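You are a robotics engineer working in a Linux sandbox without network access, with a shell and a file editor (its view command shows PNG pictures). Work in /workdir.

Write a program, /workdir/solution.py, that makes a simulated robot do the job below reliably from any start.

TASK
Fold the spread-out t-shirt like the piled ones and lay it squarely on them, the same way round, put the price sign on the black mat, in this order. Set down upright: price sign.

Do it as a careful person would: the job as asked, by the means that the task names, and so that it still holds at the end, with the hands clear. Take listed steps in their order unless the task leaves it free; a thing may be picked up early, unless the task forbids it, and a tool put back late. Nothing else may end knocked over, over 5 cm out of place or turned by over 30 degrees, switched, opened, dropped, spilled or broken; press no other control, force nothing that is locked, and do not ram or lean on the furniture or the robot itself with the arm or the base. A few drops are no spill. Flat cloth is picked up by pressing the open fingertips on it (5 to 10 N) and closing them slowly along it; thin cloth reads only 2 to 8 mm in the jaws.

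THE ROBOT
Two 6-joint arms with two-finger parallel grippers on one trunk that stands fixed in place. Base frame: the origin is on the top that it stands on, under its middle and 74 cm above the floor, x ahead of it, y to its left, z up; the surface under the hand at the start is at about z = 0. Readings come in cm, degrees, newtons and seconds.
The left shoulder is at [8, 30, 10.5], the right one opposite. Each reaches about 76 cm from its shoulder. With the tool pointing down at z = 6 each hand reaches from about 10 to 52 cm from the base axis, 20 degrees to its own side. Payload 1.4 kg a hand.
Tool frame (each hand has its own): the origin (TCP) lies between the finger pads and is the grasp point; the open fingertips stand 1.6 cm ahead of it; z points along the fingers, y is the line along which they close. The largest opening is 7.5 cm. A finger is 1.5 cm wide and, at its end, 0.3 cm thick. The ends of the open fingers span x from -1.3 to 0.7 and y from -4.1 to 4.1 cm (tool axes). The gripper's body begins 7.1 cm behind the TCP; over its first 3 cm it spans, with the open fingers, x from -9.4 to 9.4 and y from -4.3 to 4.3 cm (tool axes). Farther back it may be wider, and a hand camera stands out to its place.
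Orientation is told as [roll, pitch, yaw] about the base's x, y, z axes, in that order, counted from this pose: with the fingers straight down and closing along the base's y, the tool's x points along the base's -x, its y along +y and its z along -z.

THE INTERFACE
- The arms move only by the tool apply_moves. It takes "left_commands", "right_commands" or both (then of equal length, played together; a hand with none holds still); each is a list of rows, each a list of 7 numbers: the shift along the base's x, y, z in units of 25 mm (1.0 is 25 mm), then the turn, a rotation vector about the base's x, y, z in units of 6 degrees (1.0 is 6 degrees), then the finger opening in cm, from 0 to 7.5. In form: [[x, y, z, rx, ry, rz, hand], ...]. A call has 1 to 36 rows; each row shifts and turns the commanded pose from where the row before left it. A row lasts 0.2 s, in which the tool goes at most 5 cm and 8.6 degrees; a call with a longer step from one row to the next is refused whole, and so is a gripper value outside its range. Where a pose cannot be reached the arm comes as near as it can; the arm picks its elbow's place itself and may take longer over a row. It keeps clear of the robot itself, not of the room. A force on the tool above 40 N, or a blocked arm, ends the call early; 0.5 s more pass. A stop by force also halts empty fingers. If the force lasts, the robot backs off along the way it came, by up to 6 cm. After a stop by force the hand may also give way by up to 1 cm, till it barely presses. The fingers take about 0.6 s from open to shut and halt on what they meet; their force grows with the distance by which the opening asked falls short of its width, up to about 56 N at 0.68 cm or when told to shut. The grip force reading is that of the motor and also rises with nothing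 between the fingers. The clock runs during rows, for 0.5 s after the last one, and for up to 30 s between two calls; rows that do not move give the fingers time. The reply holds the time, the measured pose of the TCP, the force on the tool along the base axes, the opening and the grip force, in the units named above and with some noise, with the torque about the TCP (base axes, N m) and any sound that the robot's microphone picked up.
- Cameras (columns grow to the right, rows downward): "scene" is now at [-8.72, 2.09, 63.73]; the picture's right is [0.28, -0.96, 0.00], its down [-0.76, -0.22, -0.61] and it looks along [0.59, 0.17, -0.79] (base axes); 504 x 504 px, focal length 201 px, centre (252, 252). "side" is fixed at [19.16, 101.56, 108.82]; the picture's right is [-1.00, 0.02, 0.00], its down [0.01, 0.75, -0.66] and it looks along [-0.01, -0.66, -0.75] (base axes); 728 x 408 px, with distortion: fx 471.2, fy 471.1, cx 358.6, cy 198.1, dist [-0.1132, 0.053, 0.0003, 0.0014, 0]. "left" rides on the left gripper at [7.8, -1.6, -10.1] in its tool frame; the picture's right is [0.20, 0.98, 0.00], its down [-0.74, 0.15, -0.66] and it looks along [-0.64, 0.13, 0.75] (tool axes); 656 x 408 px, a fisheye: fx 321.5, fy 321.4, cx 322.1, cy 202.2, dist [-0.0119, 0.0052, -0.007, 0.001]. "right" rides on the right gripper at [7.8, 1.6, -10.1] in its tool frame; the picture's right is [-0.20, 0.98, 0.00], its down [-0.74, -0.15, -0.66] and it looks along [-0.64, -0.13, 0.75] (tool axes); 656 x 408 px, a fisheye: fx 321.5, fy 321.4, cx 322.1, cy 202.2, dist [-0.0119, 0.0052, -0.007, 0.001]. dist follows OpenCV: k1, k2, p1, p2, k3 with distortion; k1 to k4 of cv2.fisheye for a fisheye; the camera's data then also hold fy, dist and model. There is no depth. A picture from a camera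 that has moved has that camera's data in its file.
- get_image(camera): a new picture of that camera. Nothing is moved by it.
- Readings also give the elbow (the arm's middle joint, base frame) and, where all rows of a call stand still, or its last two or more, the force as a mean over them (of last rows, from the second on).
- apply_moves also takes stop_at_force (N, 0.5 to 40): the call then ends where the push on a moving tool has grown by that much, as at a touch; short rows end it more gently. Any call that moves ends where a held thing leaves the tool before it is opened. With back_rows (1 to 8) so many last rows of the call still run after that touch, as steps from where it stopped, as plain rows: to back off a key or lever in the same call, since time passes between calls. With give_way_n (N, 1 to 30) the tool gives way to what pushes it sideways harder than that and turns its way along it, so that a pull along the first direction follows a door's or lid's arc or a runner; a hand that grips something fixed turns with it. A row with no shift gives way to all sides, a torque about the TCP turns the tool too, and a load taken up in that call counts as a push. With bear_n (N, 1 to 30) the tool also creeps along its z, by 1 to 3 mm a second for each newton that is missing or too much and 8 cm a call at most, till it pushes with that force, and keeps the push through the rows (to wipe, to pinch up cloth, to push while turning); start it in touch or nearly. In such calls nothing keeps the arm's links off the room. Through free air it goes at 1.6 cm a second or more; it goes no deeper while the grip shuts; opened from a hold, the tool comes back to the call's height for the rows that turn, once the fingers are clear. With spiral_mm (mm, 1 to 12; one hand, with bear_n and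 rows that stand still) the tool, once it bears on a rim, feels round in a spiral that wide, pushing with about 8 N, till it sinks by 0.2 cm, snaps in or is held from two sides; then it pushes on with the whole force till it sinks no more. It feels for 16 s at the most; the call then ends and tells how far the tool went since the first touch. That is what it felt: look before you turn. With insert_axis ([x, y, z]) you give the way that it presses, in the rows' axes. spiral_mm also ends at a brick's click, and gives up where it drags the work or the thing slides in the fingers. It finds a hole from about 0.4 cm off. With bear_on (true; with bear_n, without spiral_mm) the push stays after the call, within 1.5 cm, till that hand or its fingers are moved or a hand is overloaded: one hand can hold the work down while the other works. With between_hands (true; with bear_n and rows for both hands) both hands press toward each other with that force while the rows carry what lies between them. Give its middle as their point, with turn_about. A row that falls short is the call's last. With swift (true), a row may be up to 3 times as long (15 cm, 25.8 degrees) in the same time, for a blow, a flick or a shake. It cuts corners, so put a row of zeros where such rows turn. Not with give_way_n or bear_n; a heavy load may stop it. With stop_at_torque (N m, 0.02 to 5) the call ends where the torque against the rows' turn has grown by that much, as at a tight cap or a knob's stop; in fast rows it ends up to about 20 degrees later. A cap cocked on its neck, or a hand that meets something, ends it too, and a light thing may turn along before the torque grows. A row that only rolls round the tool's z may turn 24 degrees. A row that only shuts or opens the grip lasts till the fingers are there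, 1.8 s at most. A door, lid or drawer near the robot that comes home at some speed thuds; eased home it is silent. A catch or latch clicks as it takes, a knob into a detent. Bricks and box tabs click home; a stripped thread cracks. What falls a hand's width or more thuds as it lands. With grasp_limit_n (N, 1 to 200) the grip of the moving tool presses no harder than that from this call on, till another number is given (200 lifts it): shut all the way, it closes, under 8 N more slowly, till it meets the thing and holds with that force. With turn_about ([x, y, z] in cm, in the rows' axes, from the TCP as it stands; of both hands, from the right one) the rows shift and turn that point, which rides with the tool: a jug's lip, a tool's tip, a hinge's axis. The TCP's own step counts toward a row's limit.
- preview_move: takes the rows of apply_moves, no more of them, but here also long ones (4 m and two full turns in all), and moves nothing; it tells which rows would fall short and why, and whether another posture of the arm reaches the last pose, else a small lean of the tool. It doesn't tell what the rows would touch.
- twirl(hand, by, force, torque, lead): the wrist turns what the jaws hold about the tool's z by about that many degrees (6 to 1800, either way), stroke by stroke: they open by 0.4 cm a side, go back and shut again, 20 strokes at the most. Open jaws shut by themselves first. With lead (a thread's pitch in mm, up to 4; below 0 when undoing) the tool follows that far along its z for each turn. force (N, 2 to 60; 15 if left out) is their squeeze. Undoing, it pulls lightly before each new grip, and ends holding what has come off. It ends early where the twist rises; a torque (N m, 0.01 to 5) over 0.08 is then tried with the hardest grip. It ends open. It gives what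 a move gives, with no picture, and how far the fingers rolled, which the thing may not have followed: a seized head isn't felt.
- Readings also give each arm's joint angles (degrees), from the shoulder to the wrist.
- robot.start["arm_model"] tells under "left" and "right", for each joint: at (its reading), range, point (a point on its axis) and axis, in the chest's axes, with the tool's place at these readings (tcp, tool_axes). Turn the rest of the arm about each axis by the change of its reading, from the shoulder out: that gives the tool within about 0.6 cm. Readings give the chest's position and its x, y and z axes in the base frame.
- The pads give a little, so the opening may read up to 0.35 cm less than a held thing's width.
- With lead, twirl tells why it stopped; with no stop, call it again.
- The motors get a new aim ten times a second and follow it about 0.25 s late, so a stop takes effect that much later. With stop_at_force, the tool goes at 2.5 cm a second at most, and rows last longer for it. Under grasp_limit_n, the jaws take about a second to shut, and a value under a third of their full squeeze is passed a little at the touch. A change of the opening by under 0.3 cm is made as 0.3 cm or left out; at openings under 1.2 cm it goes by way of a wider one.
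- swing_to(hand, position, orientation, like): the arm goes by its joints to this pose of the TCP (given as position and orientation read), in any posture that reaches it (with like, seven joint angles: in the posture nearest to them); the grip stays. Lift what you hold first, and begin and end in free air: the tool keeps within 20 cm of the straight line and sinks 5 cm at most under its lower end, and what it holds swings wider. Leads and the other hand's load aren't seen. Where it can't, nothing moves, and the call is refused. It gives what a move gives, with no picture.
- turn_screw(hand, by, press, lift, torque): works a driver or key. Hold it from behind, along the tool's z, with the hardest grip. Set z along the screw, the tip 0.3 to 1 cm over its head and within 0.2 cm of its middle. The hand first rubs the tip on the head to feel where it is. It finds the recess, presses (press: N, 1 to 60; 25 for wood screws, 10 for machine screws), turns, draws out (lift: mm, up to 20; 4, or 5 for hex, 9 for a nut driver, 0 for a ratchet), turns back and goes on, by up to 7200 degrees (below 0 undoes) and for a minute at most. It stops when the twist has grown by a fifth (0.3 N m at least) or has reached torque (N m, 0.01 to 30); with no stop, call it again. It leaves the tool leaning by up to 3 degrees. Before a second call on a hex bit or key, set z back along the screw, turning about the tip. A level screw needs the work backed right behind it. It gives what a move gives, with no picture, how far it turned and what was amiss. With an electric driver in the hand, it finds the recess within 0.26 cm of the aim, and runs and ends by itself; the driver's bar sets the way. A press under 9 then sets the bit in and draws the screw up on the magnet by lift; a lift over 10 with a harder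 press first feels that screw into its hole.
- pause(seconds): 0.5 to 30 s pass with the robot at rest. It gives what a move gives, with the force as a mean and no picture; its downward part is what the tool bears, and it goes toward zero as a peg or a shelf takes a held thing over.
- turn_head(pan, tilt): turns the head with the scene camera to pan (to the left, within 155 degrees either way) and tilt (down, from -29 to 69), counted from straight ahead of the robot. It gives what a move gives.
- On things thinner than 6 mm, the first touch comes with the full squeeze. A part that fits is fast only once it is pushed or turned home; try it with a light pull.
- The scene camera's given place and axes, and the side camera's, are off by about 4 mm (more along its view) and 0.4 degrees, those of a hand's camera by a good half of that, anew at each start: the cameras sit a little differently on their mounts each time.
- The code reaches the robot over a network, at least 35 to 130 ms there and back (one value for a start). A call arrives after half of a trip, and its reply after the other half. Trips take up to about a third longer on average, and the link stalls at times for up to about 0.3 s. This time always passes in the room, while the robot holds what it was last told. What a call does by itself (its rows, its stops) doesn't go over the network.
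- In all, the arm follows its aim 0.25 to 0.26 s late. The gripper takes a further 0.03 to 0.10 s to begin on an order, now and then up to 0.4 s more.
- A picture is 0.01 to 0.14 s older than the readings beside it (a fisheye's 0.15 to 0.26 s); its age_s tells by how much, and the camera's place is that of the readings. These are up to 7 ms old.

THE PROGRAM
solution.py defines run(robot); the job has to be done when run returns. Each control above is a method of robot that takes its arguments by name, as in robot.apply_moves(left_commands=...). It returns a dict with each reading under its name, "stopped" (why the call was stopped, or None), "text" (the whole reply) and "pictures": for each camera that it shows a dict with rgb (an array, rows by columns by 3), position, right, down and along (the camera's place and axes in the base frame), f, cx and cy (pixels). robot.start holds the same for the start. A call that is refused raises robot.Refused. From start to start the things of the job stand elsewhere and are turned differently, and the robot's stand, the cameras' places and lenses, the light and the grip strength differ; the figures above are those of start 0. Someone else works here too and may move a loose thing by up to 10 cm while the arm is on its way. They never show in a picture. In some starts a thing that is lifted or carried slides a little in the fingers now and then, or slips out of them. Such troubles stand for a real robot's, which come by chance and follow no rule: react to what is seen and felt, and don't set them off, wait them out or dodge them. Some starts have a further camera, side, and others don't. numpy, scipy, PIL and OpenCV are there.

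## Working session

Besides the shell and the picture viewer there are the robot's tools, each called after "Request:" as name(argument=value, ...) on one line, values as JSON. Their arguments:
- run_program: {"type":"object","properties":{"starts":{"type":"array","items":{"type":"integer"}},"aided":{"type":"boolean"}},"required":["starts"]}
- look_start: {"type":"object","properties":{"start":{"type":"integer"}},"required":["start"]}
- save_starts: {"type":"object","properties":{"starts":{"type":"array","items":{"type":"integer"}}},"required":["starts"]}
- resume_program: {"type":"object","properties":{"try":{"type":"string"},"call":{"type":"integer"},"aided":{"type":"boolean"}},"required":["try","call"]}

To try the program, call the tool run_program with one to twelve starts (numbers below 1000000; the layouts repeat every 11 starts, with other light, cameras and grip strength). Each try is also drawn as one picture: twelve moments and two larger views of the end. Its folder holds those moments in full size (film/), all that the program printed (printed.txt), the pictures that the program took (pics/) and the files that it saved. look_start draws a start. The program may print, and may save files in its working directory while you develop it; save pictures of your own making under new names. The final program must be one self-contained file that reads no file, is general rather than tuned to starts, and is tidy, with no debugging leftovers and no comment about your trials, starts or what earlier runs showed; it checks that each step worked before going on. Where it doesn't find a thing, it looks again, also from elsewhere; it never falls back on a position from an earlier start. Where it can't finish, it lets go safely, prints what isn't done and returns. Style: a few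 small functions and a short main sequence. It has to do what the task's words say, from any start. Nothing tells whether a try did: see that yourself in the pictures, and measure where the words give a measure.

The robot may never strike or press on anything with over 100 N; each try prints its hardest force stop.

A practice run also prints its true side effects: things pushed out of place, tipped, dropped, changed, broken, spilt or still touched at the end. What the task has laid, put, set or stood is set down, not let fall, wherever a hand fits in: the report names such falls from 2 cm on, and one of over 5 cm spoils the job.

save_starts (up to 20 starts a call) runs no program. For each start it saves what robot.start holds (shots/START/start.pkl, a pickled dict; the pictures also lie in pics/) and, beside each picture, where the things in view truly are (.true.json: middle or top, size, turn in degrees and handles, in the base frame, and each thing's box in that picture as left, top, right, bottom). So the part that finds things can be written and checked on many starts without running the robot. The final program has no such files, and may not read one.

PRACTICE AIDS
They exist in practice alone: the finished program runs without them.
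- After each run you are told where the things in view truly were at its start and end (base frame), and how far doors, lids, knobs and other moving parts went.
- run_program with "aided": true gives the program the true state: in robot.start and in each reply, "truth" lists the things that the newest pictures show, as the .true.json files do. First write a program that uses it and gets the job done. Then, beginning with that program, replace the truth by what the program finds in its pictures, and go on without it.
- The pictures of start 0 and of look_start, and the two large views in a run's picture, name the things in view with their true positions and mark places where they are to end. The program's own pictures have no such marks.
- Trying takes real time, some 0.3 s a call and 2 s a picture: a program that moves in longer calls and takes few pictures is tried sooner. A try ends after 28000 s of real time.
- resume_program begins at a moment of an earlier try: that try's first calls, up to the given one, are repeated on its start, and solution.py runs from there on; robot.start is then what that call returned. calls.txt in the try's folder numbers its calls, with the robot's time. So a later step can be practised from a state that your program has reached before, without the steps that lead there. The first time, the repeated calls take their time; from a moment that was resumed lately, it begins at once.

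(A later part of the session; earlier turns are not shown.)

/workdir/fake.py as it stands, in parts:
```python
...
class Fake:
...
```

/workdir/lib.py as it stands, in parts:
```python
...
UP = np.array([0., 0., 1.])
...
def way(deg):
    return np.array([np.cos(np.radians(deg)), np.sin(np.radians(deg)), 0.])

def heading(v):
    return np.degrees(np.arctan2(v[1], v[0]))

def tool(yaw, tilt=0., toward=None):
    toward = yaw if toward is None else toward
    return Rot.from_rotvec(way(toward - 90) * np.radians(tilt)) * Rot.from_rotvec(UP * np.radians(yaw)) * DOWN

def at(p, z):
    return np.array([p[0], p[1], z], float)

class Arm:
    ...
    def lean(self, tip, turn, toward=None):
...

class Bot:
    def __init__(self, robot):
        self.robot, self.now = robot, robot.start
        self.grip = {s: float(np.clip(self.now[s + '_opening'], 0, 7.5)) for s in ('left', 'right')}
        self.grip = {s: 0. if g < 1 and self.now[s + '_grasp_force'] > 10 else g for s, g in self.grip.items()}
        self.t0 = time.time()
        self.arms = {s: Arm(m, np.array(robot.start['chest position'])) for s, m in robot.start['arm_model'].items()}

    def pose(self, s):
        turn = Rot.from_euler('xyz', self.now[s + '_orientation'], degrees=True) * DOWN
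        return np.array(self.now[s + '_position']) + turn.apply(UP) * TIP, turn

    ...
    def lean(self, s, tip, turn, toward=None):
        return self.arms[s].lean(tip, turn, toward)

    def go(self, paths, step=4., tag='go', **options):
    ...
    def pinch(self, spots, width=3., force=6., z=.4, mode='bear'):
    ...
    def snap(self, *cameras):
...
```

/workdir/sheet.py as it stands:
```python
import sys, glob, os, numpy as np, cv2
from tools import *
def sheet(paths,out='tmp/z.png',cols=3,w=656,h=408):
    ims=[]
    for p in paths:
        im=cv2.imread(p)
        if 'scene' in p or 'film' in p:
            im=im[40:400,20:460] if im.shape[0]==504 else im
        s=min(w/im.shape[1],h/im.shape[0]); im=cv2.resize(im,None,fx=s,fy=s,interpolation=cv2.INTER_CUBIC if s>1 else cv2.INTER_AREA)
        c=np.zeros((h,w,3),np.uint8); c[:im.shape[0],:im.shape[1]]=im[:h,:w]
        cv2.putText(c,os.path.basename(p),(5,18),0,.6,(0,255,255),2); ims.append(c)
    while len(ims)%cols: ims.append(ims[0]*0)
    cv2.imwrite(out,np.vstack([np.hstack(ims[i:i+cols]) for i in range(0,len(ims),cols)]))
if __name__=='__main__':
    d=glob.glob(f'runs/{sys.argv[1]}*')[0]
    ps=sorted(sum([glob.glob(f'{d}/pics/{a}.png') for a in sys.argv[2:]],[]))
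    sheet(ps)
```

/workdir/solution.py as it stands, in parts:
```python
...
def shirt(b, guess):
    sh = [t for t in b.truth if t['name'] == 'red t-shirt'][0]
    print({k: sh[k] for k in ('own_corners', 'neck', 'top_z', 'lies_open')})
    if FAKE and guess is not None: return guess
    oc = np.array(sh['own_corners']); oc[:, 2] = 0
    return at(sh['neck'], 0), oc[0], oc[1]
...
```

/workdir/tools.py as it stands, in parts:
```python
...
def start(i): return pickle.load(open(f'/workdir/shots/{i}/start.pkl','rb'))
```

View /workdir/tmp/z.png

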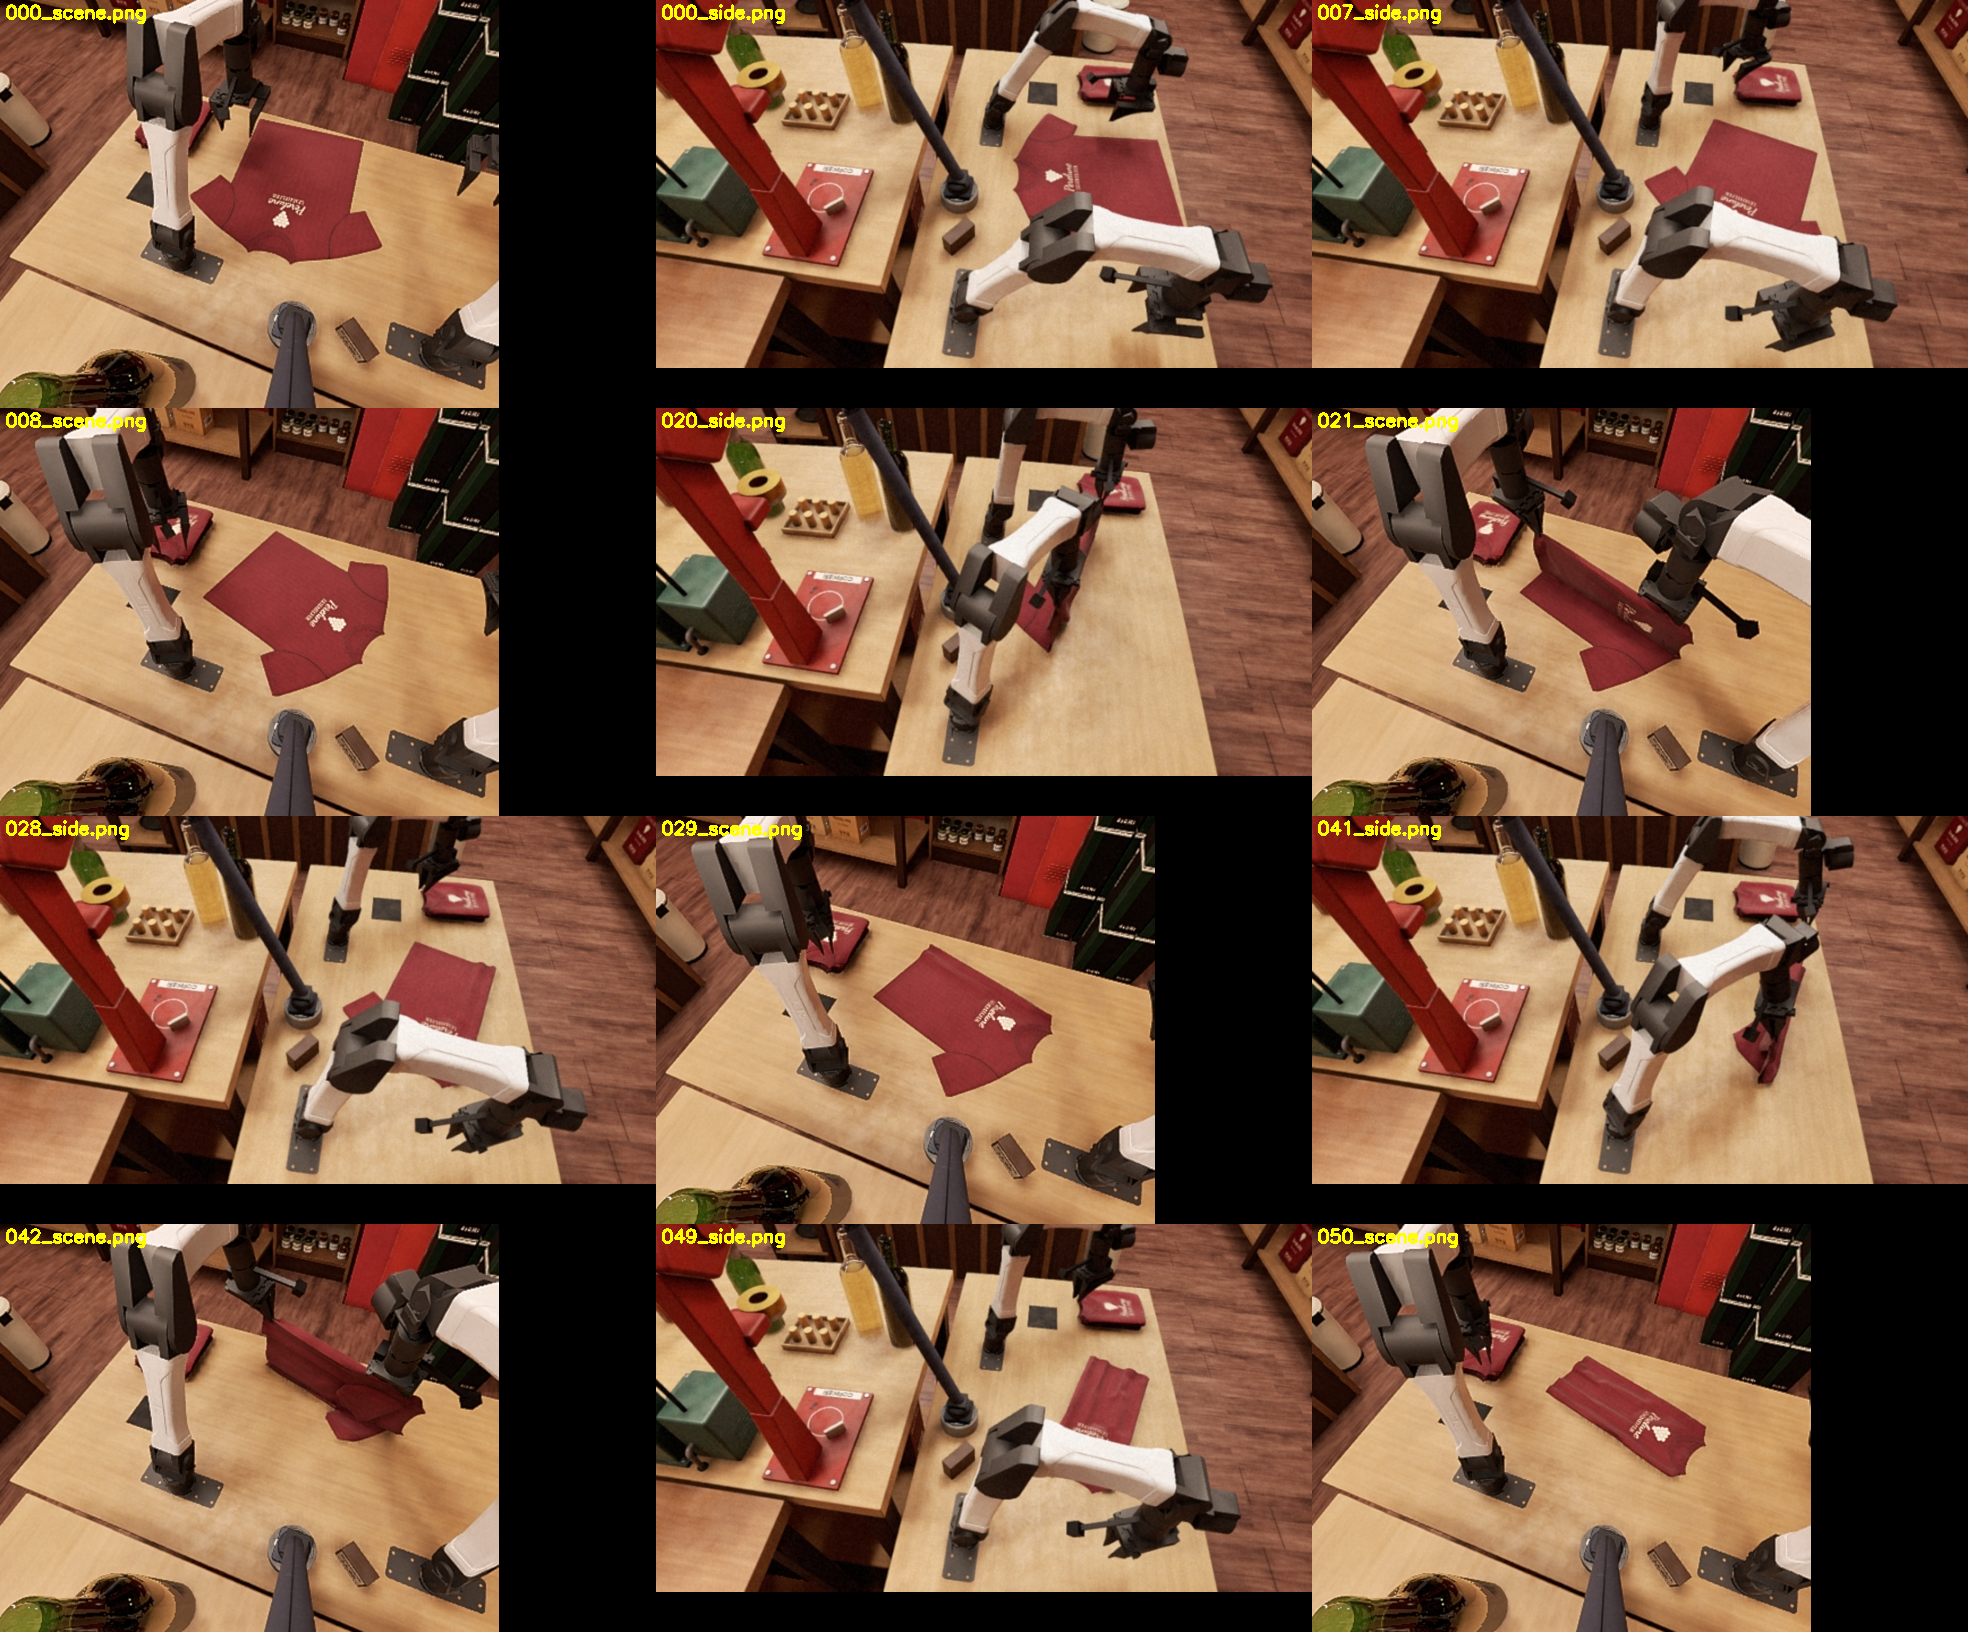

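```bash
cd /workdir && python3 -c "
from tools import *
m=start(0)['arm_model']['left']
for k,v in m.items(): print(k,v)
import glob,json
for f in sorted(glob.glob('shots/3/pics/*side.true.json')):
    for t in json.load(open(f))['things']:
        if 'shirt' in t['name'] or 'sign' in t['name'] or 'mat' in t['name']: print(t)
"; cat runs/005_start3/calls.txt | tail -12 | cut -c1-200; python3 sheet.py 005_start3 '03*left' '03*right' '04*left' '04*right'
```

```text
at [0.51, 25.2, 0.0, 76.09, 79.43, 89.42, 0.72]
range [[-148.0, 173.0], [-88.0, 118.0], [0.0, 0.0], [2.0, 175.0], [-88.0, 88.0], [2.0, 178.0], [-118.0, 118.0]]
point [[6.0, 30.0, -4.09], [8.0, 29.98, 0.0], [8.0, 29.98, 0.0], [19.24, 29.88, 23.89], [44.44, 29.66, 24.98], [48.3, 29.63, 17.53], [44.3, 29.63, 14.05]]
axis [[0.0, 0.0, -1.0], [0.0089, 1.0, 0.0], [0.0, 0.0, 0.0], [0.0089, 1.0, 0.0], [0.0089, 1.0, 0.0], [0.9999, -0.0089, -0.0126], [0.0127, 0.01, 0.9999]]
slides [False, False, False, False, False, False, False]
tcp [39.74, 29.48, 1.01]
tool_axes [[-0.9999, -0.0037, 0.0128], [-0.0038, 0.9999, -0.0099], [-0.0127, -0.01, -0.9999]]
{'name': 'red t-shirt', 'centre': [35.4, 11.7, 0.2], 'corners': [[25.8, -14.3, 0.3], [59.7, -3.3, 0.2], [57.3, 29.9, 0.2], [22.2, 36.0, 0.3]], 'top_z': 0.9, 'own_corners': [[59.7, -3.3, 0.2], [57.3, 29.9, 0.2], [22.2, 36.0, 0.3], [25.8, -14.3, 0.3]], 'lies_open': 1.0, 'neck': [15.2, 10.2, 0.2], 'box': [396, 125, 586, 261]}
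{'name': 'price sign', 'centre': [2.1, -13.1, 3.0], 'size': [8.0, 3.2, 6.0], 'yaw': -128.0, 'tilt': 0, 'foot_top_z': [0.0, 6.0], 'box': [317, 240, 354, 284]}
{'name': 'black mat', 'top': [21.0, 47.0, 0.2], 'size': [11.6, 10.0], 'yaw': 90.0}
{'name': 'folded red t-shirt', 'centre': [44.2, 52.2, 3.1], 'size': [18.9, 22.9, 2.1], 'yaw': 91.0, 'tilt': 0, 'foot_top_z': [2.1, 4.2], 'box': [469, 71, 532, 113]}
{'name': 'folded red t-shirt', 'centre': [43.1, 52.9, 1.0], 'size': [18.9, 22.9, 2.1], 'yaw': 89.0, 'tilt': 0, 'foot_top_z': [-0.2, 2.2], 'box': [467, 77, 533, 116]}
34 43.9 s apply_moves
35 43.9 s get_image
36 44.0 s get_image
37 44.1 s get_image
38 44.2 s get_image
39 47.1 s apply_moves
40 47.2 s get_image
41 47.3 s get_image
42 54.2 s apply_moves
43 56.2 s apply_moves
44 56.2 s get_image
45 56.3 s get_image
```

View /workdir/tmp/z.png

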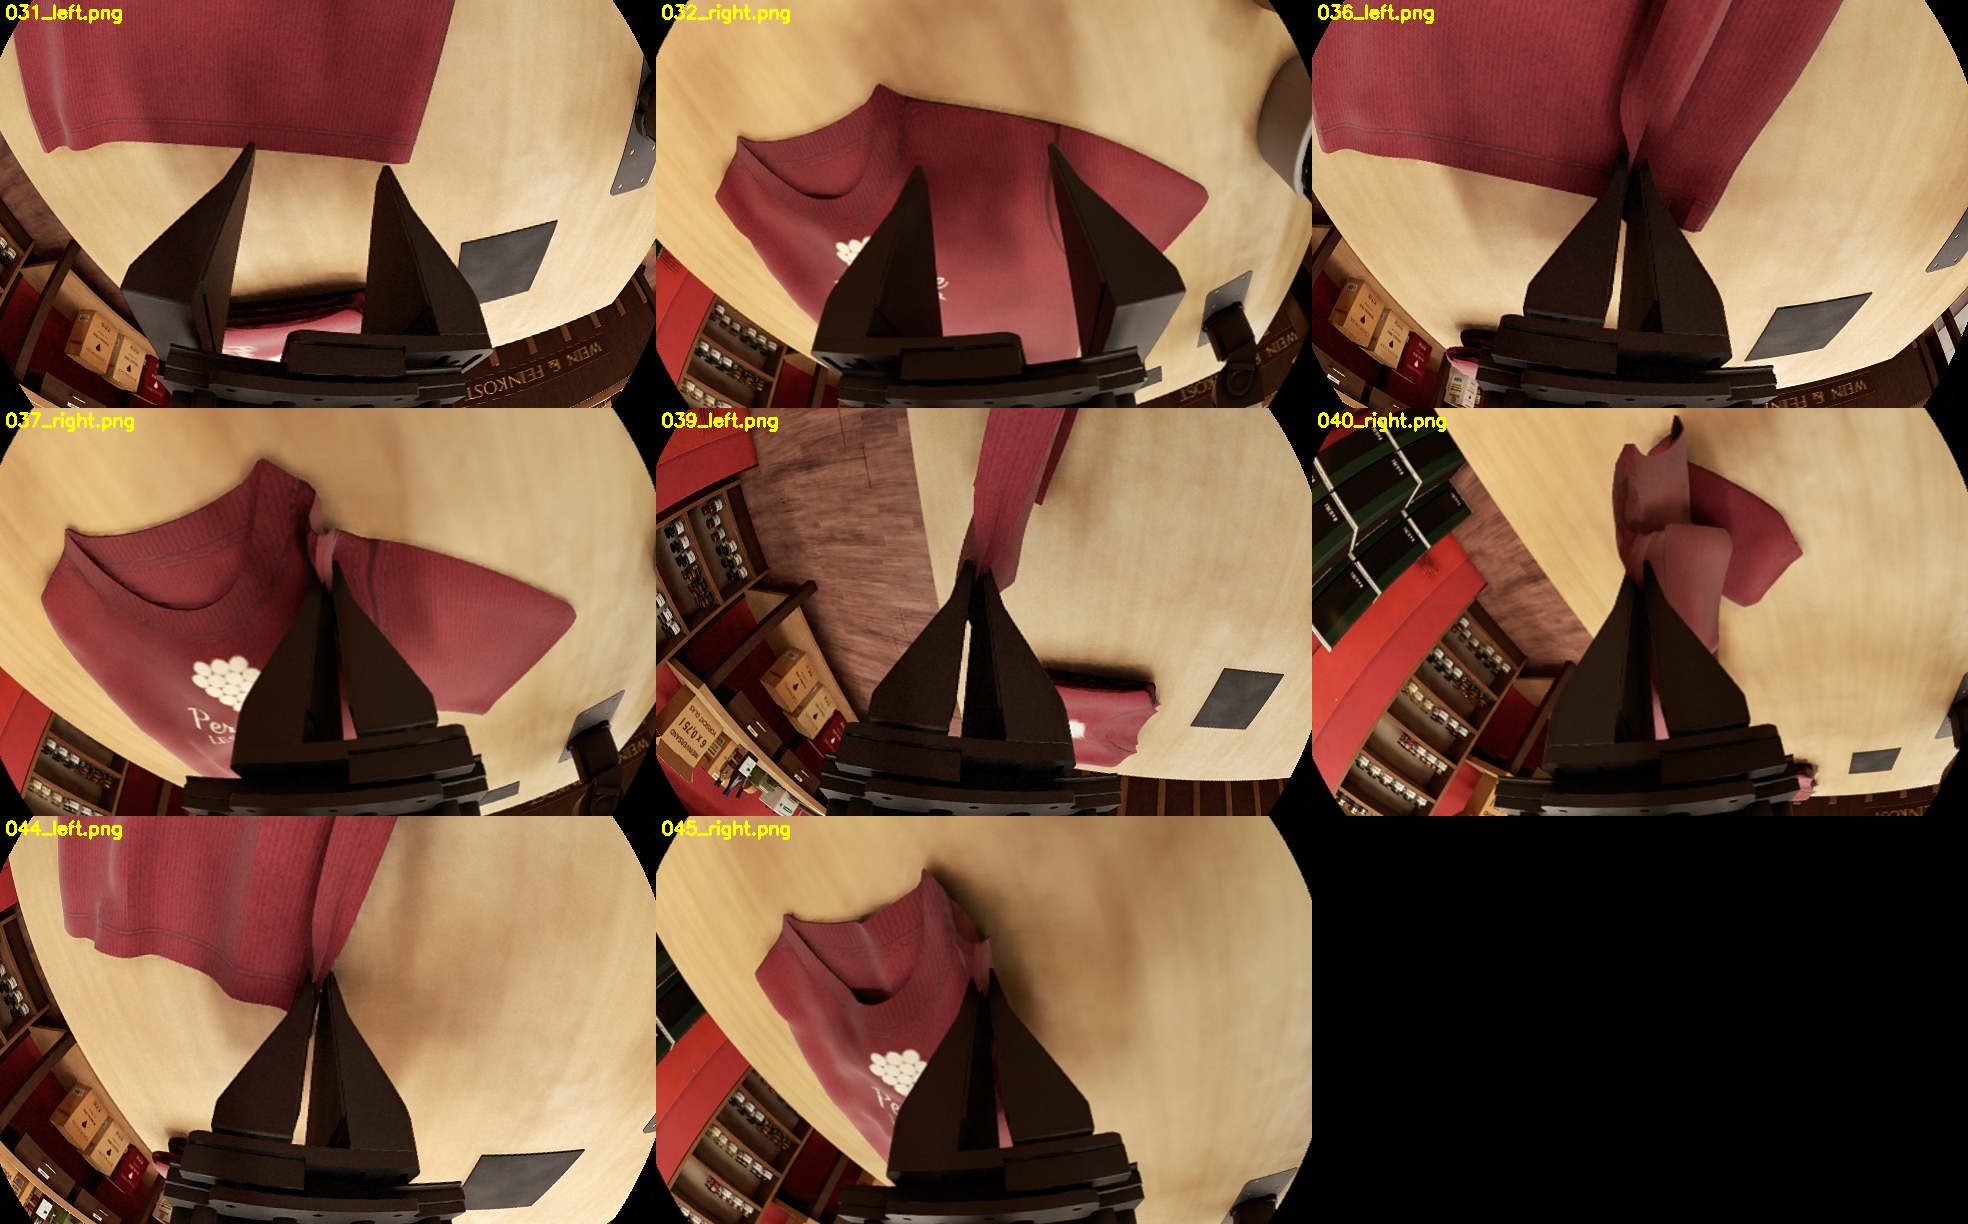

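```bash
cd /workdir && python3 - <<'E'
import re
s=open('lib.py').read()
from tools import start
m=start(0)['arm_model']
import json
keep={k:{q:v[q] for q in('point','axis','tcp','tool_axes')} for k,v in m.items()}
s=s.replace("class Bot:\n","MODEL = "+json.dumps(keep)+"\n\nclass Bot:\n")
s=s.replace("robot.start['arm_model'].items()","robot.start.get('arm_model', MODEL).items()")
s=s.replace("""        return self.arms[s].lean(tip, turn, toward)
""","""        if self.level:
            across = turn.apply([0, 1, 0])
            toward = heading(across * np.sign(across @ at(tip - self.arms[s].foot, 0)))
        return self.arms[s].lean(tip, turn, toward)
""")
s=s.replace("        self.t0 = time.time()\n","        self.t0 = time.time(); self.level = False\n")
open('lib.py','w').write(s)
E
cat > e3.py <<'E'
HOME = {'left': (np.array([30., 42, 12]), tool(30)), 'right': (np.array([34., -33, 12]), tool(20))}
def red_strip(cam):
    xs, ys = np.meshgrid(np.arange(5, 60, .25), np.arange(-25, 38, .25), indexing='ij')
    P = np.stack([xs, ys, xs * 0 + 1], -1); d = P - cam['position']
    z = d @ cam['along']
    im = cv2.remap(cam['rgb'], (cam['cx'] - .5 + cam['f'] * (d @ cam['right']) / z).astype('f4'), (cam['cy'] - .5 + cam['f'] * (d @ cam['down']) / z).astype('f4'), cv2.INTER_LINEAR).astype(float)
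    m = ((im[..., 1] < .5 * im[..., 0]) & (im[..., 0] > 50)).astype('u1')
    n, lab, st, _ = cv2.connectedComponentsWithStats(cv2.morphologyEx(m, cv2.MORPH_OPEN, np.ones((5, 5))))
    pts = P[lab == 1 + np.argmax(st[1:, 4])][:, :2].astype('f4')
    c, size, a = cv2.minAreaRect(pts)
    if size[0] < size[1]: a += 90
    return at(c, 0), a % 180, max(size), min(size)
def run(robot):
    b = Bot(robot)
    cam = b.snap('scene')['scene']
    key = round(cam['f'])
    P = dict(width=7.5, force=7, H=24)
    P.update({244: {}, 209: dict(width=5.)}.get(key, {}))
    c, a, L, W = red_strip(cam) if not FAKE else (np.array([37.5, 8, 0]), 71, 45, 19)
    print(P, c, a, L, W)
    p = c + way(a) * .8
    b.go({'left': [(at(p, 5), tool(a - 90), P['width'])]}, 4.9, 'hover')
    b.snap('left')
    b.pinch({'left': (p, tool(a - 90))}, P['width'], P['force'])
    b.snap('left', 'scene')
    b.go({'left': [(at(p, 14), tool(a - 90))]}, 3., 'lift')
    b.snap('left', 'scene', 'side', 'right')
    b.go({'left': [(at(p + [0, 4, 0], 21), tool(-60)), (at([36, 18], 25), tool(-90))]}, 3., 'lift2')
    b.snap('left', 'scene', 'side', 'right')
    b.level = True
    b.go({'left': [(at([30, 38], 26), tool(-90)), (at([27, 52.2], 25), tool(-90))]}, 3., 'carry')
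    b.snap('left', 'scene', 'side')
    b.go({'left': [(at([37, 52.2], 21), tool(-90)), (at([45, 52.2], 13), tool(-90))]}, 2., 'lay1')
    b.snap('left', 'scene', 'side')
    b.go({'left': [(at([55.6 - P['width'] / 2 + .5, 52.2], 6.2), tool(-90))]}, 2., 'lay2')
    b.snap('left', 'scene', 'side')
    p, t = b.pose('left')
    b.go({'left': [(p, t, 3.), (p + [2, 0, 2], t), (p + [3, 0, 7], t)]}, 2., 'off')
    b.level = False
    b.go({'left': [(at([36, 50], 20), tool(0, 20), 7.5)]}, 4.9, 'view')
    b.snap('left')
    b.go({'left': [(at([30, 15], 14), tool(0))]}, 4.9, 'away')
    b.snap('scene', 'side')
    print([t for t in b.truth if 'shirt' in t['name']])
FAKE = False
E
cat lib.py e3.py > solution.py && python3 - <<'E'
import solution, fake
solution.FAKE=True
r=fake.Fake(3)
solution.run(r)
E
```

```text
{'width': 7.5, 'force': 7, 'H': 24} [37.5  8.   0. ] 71 45 19
    ok  5 rows err 0.0 left 4 | arms 25.9 motor body 4 | self 10.1 cam upper left 0 | low 13.7
hover    t=1.6 real=0  | l [37.8  8.8  5. ] [  0.   0. -19.] F[0. 1. 1.] g7.5 | r [ 39.8 -29.5  10.6] [ 0.  1. -0.] F[-0. -0.  0.] g7.5
    ok  3 rows err 0.0 left 2 | arms 25.8 motor body 0 | self 13.3 cam upper left 0 | low 9.1
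touch    t=2.8 real=0  | l [37.8  8.8  0.4] [  0.   0. -19.] F[0. 1. 1.] g7.5 | r [ 39.8 -29.5  10.6] [ 0.  1. -0.] F[-0. -0.  0.] g7.5
    ok  16 rows err 0 | arms 25.9 motor body 0 | self 99 | low 99.0
pinch    t=6.6 real=0  | l [37.8  8.8  0.4] [  0.   0. -19.] F[0. 1. 1.] g0.3 | r [ 39.8 -29.5  10.6] [ 0.  1. -0.] F[-0. -0.  0.] g7.5
    ok  5 rows err 0.0 left 4 | arms 25.8 motor body 0 | self 9.4 cam upper left 3 | low 11.8
lift     t=8.2 real=0  | l [37.8  8.8 14. ] [ -2.  -7. -19.] F[0. 1. 1.] g0.3 | r [ 39.8 -29.5  10.6] [ 0.  1. -0.] F[-0. -0.  0.] g7.5
    ok  10 rows err 0.0 left 9 | arms 27.4 motor fore 0 | self 9.1 cam upper left 1 | low 22.2
lift2    t=10.8 real=0  | l [36. 18. 25.] [ 21.  -8. -91.] F[0. 1. 1.] g0.3 | r [ 39.8 -29.5  10.6] [ 0.  1. -0.] F[-0. -0.  0.] g7.5
    !!! 12 rows err 5.0 left 11 | arms 38.5 motor fore 0 | self 17.4 body upper left 0 | low 30.2
carry    t=13.8 real=0  | l [27.  52.2 25. ] [ 31.   0. -90.] F[0. 1. 1.] g0.3 | r [ 39.8 -29.5  10.6] [ 0.  1. -0.] F[-0. -0.  0.] g7.5
    !!! 12 rows err 4.3 left 0 | arms 51.8 elbow elbow 0 | self 17.6 motor upper left 8 | low 21.3
lay1     t=16.8 real=1  | l [45.  52.2 13. ] [  5.   0. -90.] F[0. 1. 1.] g0.3 | r [ 39.8 -29.5  10.6] [ 0.  1. -0.] F[-0. -0.  0.] g7.5
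    ok  6 rows err 0.0 left 5 | arms 52.7 upper upper 4 | self 17.7 motor upper left 1 | low 14.5
lay2     t=18.6 real=1  | l [52.3 52.2  6.2] [  5.   0. -90.] F[0. 1. 1.] g0.3 | r [ 39.8 -29.5  10.6] [ 0.  1. -0.] F[-0. -0.  0.] g7.5
    ok  6 rows err 0.0 left 5 | arms 52.7 upper upper 0 | self 18.0 motor upper left 1 | low 15.2
off      t=20.4 real=1  | l [55.3 52.2 13.2] [ 19.   0. -90.] F[0. 1. 1.] g3.0 | r [ 39.8 -29.5  10.6] [ 0.  1. -0.] F[-0. -0.  0.] g7.5
    ok  11 rows err 0.0 left 10 | arms 52.8 upper upper 0 | self 13.0 cam upper left 10 | low 20.2
view     t=23.2 real=1  | l [36. 50. 20.] [ -0. -20.   0.] F[0. 1. 1.] g7.5 | r [ 39.8 -29.5  10.6] [ 0.  1. -0.] F[-0. -0.  0.] g7.5
    ok  8 rows err 0.0 left 7 | arms 33.8 motor wrist 7 | self 7.4 cam upper left 4 | low 22.7
away     t=25.4 real=1  | l [30. 15. 14.] [ 0. -0.  0.] F[0. 1. 1.] g7.5 | r [ 39.8 -29.5  10.6] [ 0.  1. -0.] F[-0. -0.  0.] g7.5
[{'name': 'red t-shirt', 'centre': [35.4, 11.7, 0.2], 'corners': [[25.8, -14.3, 0.3], [59.7, -3.3, 0.2], [57.3, 29.9, 0.2], [22.2, 36.0, 0.3]], 'top_z': 0.9, 'own_corners': [[59.7, -3.3, 0.2], [57.3, 29.9, 0.2], [22.2, 36.0, 0.3], [25.8, -14.3, 0.3]], 'lies_open': 1.0, 'neck': [15.2, 10.2, 0.2], 'box': [-35, -135, 560, 247]}, {'name': 'folded red t-shirt', 'centre': [44.2, 52.2, 3.1], 'size': [18.9, 22.9, 2.1], 'yaw': 91.0, 'tilt': 0, 'foot_top_z': [2.1, 4.2], 'box': [449, 79, 630, 300]}, {'name': 'folded red t-shirt', 'centre': [43.1, 52.9, 1.0], 'size': [18.9, 22.9, 2.1], 'yaw': 89.0, 'tilt': 0, 'foot_top_z': [-0.2, 2.2], 'box': [440, 62, 624, 237]}]
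```

```bash
cd /workdir && python3 - <<'E'
s=open('e3.py').read()
i=s.index("    p = c + way(a) * .8"); j=s.index("    print([t for t in b.truth")
s=s[:i]+"""    p = c + way(a) * .8; u = way(a); T = tool(a - 90); b.level = True
    b.go({'right': [(at(p, 5), T, P['width'])], 'left': [(at([36, 38], 12), tool(-60))]}, 4.9, 'hover')
    b.snap('right')
    b.pinch({'right': (p, T)}, P['width'], P['force'])
    b.snap('right', 'scene')
    b.go({'right': [(at(p - 2 * u, 13), T)]}, 3., 'lift')
    b.snap('right', 'scene', 'side', 'left')
    b.go({'right': [(at(p - 8 * u, 24), T), (at(p - 22 * u, 25), T)]}, 3., 'lift2')
    b.snap('right', 'scene', 'side', 'left')
    b.go({'right': [(at(p - 16 * u, 17), T), (at(p - 8 * u, 9), T)]}, 2., 'lay1')
    b.snap('right', 'scene', 'side')
    b.go({'right': [(at(p, 2), T)]}, 2., 'lay2')
    b.snap('right', 'scene')
    p, t = b.pose('right')
    b.go({'right': [(p, t, 3.), (p + 2 * u + 2 * UP, t), (p + 3 * u + 7 * UP, t)]}, 2., 'off')
    b.level = False
    b.snap('right')
    b.go({'right': [HOME['right']]}, 4.9, 'away')
    b.snap('scene', 'side', 'left', 'right')
"""+s[j:]
s=s.replace("if 'shirt' in t['name']","if t['name'] == 'red t-shirt'")
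open('e3.py','w').write(s)
E
cat lib.py e3.py > solution.py && python3 - <<'E'
import solution, fake
solution.FAKE=True
r=fake.Fake(3,False)
solution.run(r)
E
```

```text
{'width': 7.5, 'force': 7, 'H': 24} [37.5  8.   0. ] 71 45 19
hover    t=2.2 real=0  | l [36. 38. 12.] [  0.   0. -60.] F[0. 1. 1.] g7.5 | r [37.8  8.8  5. ] [  9.   0. -19.] F[-0. -0.  0.] g7.5
touch    t=3.4 real=0  | l [36. 38. 12.] [  0.   0. -60.] F[0. 1. 1.] g7.5 | r [37.8  8.8  0.4] [  4.   0. -19.] F[-0. -0.  0.] g7.5
pinch    t=7.2 real=0  | l [36. 38. 12.] [  0.   0. -60.] F[0. 1. 1.] g7.5 | r [37.8  8.8  0.4] [  4.   0. -19.] F[-0. -0.  0.] g0.3
lift     t=8.8 real=0  | l [36. 38. 12.] [  0.   0. -60.] F[0. 1. 1.] g7.5 | r [37.1  6.9 13. ] [ 14.   0. -19.] F[-0. -0.  0.] g0.3
lift2    t=11.4 real=0  | l [36. 38. 12.] [  0.   0. -60.] F[0. 1. 1.] g7.5 | r [ 30.6 -12.   25. ] [ 28.  -0. -19.] F[-0. -0.  0.] g0.3
lay1     t=14.4 real=1  | l [36. 38. 12.] [  0.   0. -60.] F[0. 1. 1.] g7.5 | r [35.2  1.2  9. ] [  1.   0. -19.] F[-0. -0.  0.] g0.3
lay2     t=16.2 real=1  | l [36. 38. 12.] [  0.   0. -60.] F[0. 1. 1.] g7.5 | r [37.8  8.8  2. ] [  6.   0. -19.] F[-0. -0.  0.] g0.3
off      t=18.0 real=1  | l [36. 38. 12.] [  0.   0. -60.] F[0. 1. 1.] g7.5 | r [38.7 11.6  9. ] [ 19.   0. -19.] F[-0. -0.  0.] g3.0
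away     t=20.6 real=1  | l [36. 38. 12.] [  0.   0. -60.] F[0. 1. 1.] g7.5 | r [ 34. -33.  12.] [-0.  0. 20.] F[-0. -0.  0.] g3.0
[{'name': 'red t-shirt', 'centre': [35.4, 11.7, 0.2], 'corners': [[25.8, -14.3, 0.3], [59.7, -3.3, 0.2], [57.3, 29.9, 0.2], [22.2, 36.0, 0.3]], 'top_z': 0.9, 'own_corners': [[59.7, -3.3, 0.2], [57.3, 29.9, 0.2], [22.2, 36.0, 0.3], [25.8, -14.3, 0.3]], 'lies_open': 1.0, 'neck': [15.2, 10.2, 0.2], 'box': [-35, -135, 560, 247]}]
```

Request:
resume_program(try="005_start3", call=43, aided=true)

```text
start 3: the program ran to its end; ended at 80 s after 31 calls; force stops 0; side effects: none; picture: runs/006_start3/film.png
truly, at the start (base frame, cm): red t-shirt middle [35.4, 11.7, 0.2], its own corners (two of the hem, then the upper outer ends) [[59.7, -3.3, 0.2], [57.3, 29.9, 0.2], [22.2, 36.0, 0.3], [25.8, -14.3, 0.3]], the middle of its top edge [15.2, 10.2, 0.2], 100% lying open; price sign middle [2.1, -13.1, 3.0], turned -128.0 degrees; black mat top [21.0, 47.0, 0.2], turned 90.0 degrees; folded red t-shirt middle [44.2, 52.2, 3.1], turned 91.0 degrees; folded red t-shirt middle [43.1, 52.9, 1.0], turned 89.0 degrees
truly, at the end (base frame, cm): red t-shirt middle [34.8, -2.5, 1.9], its own corners (two of the hem, then the upper outer ends) [[41.4, -10.9, 0.1], [27.5, -4.5, 0.2], [25.5, -13.8, 0.4], [33.2, -8.8, 0.1]], the middle of its top edge [31.5, -9.3, 0.2], 29% lying open; price sign middle [2.1, -13.1, 3.0], turned -128.0 degrees; black mat top [21.0, 47.0, 0.2], turned 90.0 degrees; folded red t-shirt middle [44.2, 52.2, 3.1], turned 91.0 degrees; folded red t-shirt middle [43.1, 52.9, 1.0], turned 89.0 degrees
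{'width': 7.5, 'force': 7, 'H': 24} [37.   5.4  0. ] 70.90650939941406 42.833316802978516 18.727081298828125
hover    t=59.1 real=5  | l [35.7 38.4 12.2] [  1.   0. -61.] F[1. 1. 2.] g2.04 | r [37.1  6.8  5.8] [  5.  -0. -17.] F[-8. -8. -3.] g7.5
touch    t=60.4 real=12  | l [35.7 38.5 12.2] [  1.   0. -61.] F[2. 0. 2.] g2.04 | r [36.9  6.3  0.7] [ -0.   1. -20.] F[3. 1. 4.] g7.5
pinch    t=64.8 real=54  | l [35.7 38.4 12.2] [  1.   0. -61.] F[ 2. -0.  2.] g2.04 | r [36.7  6.2  0.5] [  0.   2. -20.] F[1. 0. 8.] g0.36
lift     t=66.6 real=75  | l [35.7 38.4 12.1] [  1.   0. -61.] F[2. 1. 2.] g2.04 | r [36.9  4.3  9.7] [  8.  -0. -20.] F[5. 6. 2.] g0.36
lift2    t=69.7 real=111  | l [35.7 38.4 12.1] [  1.   0. -61.] F[2. 1. 2.] g2.04 | r [ 30.9 -15.1  25.6] [ 31.  -1. -20.] F[4. 0. 4.] g0.36
lay1     t=73.0 real=143  | l [35.7 38.4 12.1] [  1.   0. -61.] F[ 2. -0.  2.] g2.04 | r [33.3 -1.3  9.6] [  3.   2. -17.] F[-6. -5. -4.] g0.36
lay2     t=75.0 real=166  | l [35.7 38.4 12.1] [  1.   0. -61.] F[3. 1. 2.] g2.04 | r [38.2  6.7  2.2] [  2.  -1. -19.] F[-6. -7. -1.] g0.36
off      t=77.3 real=188  | l [35.7 38.4 12.1] [  1.   0. -62.] F[1. 1. 2.] g2.04 | r [38.7  9.2  7.4] [ 13.  -1. -19.] F[6. 5. 2.] g2.97
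away     t=79.8 real=199  | l [35.6 38.4 12.1] [  1.   0. -62.] F[2. 0. 1.] g2.04 | r [ 34.5 -32.2  12.7] [ 2. -0. 17.] F[ 6. -0.  3.] g2.97
[{'name': 'red t-shirt', 'centre': [34.8, -2.5, 1.9], 'corners': [[24.9, -14.2, 1.3], [43.9, -12.6, 1.6], [44.1, 6.2, 2.0], [22.3, 5.0, 1.2]], 'top_z': 5.7, 'own_corners': [[41.4, -10.9, 0.1], [27.5, -4.5, 0.2], [25.5, -13.8, 0.4], [33.2, -8.8, 0.1]], 'lies_open': 0.29, 'neck': [31.5, -9.3, 0.2]}]
```

```bash
cd /workdir && ls runs/006_start3/pics | grep png | tr '\n' ' ' && python3 - <<'E'
from sheet import *
ps=sorted(glob.glob('runs/006_start3/pics/*.png'))
ps=[p for p in ps if 'side' not in p][2:]
sheet(ps[:16],cols=4,w=492,h=330)
E
```

```text
053_scene.png 055_right.png 059_right.png 060_scene.png 062_right.png 063_scene.png 064_side.png 065_left.png 067_right.png 068_scene.png 069_side.png 070_left.png 072_right.png 073_scene.png 074_side.png 076_right.png 077_scene.png 079_right.png 081_scene.png 082_side.png 083_left.png 084_right.png 
```

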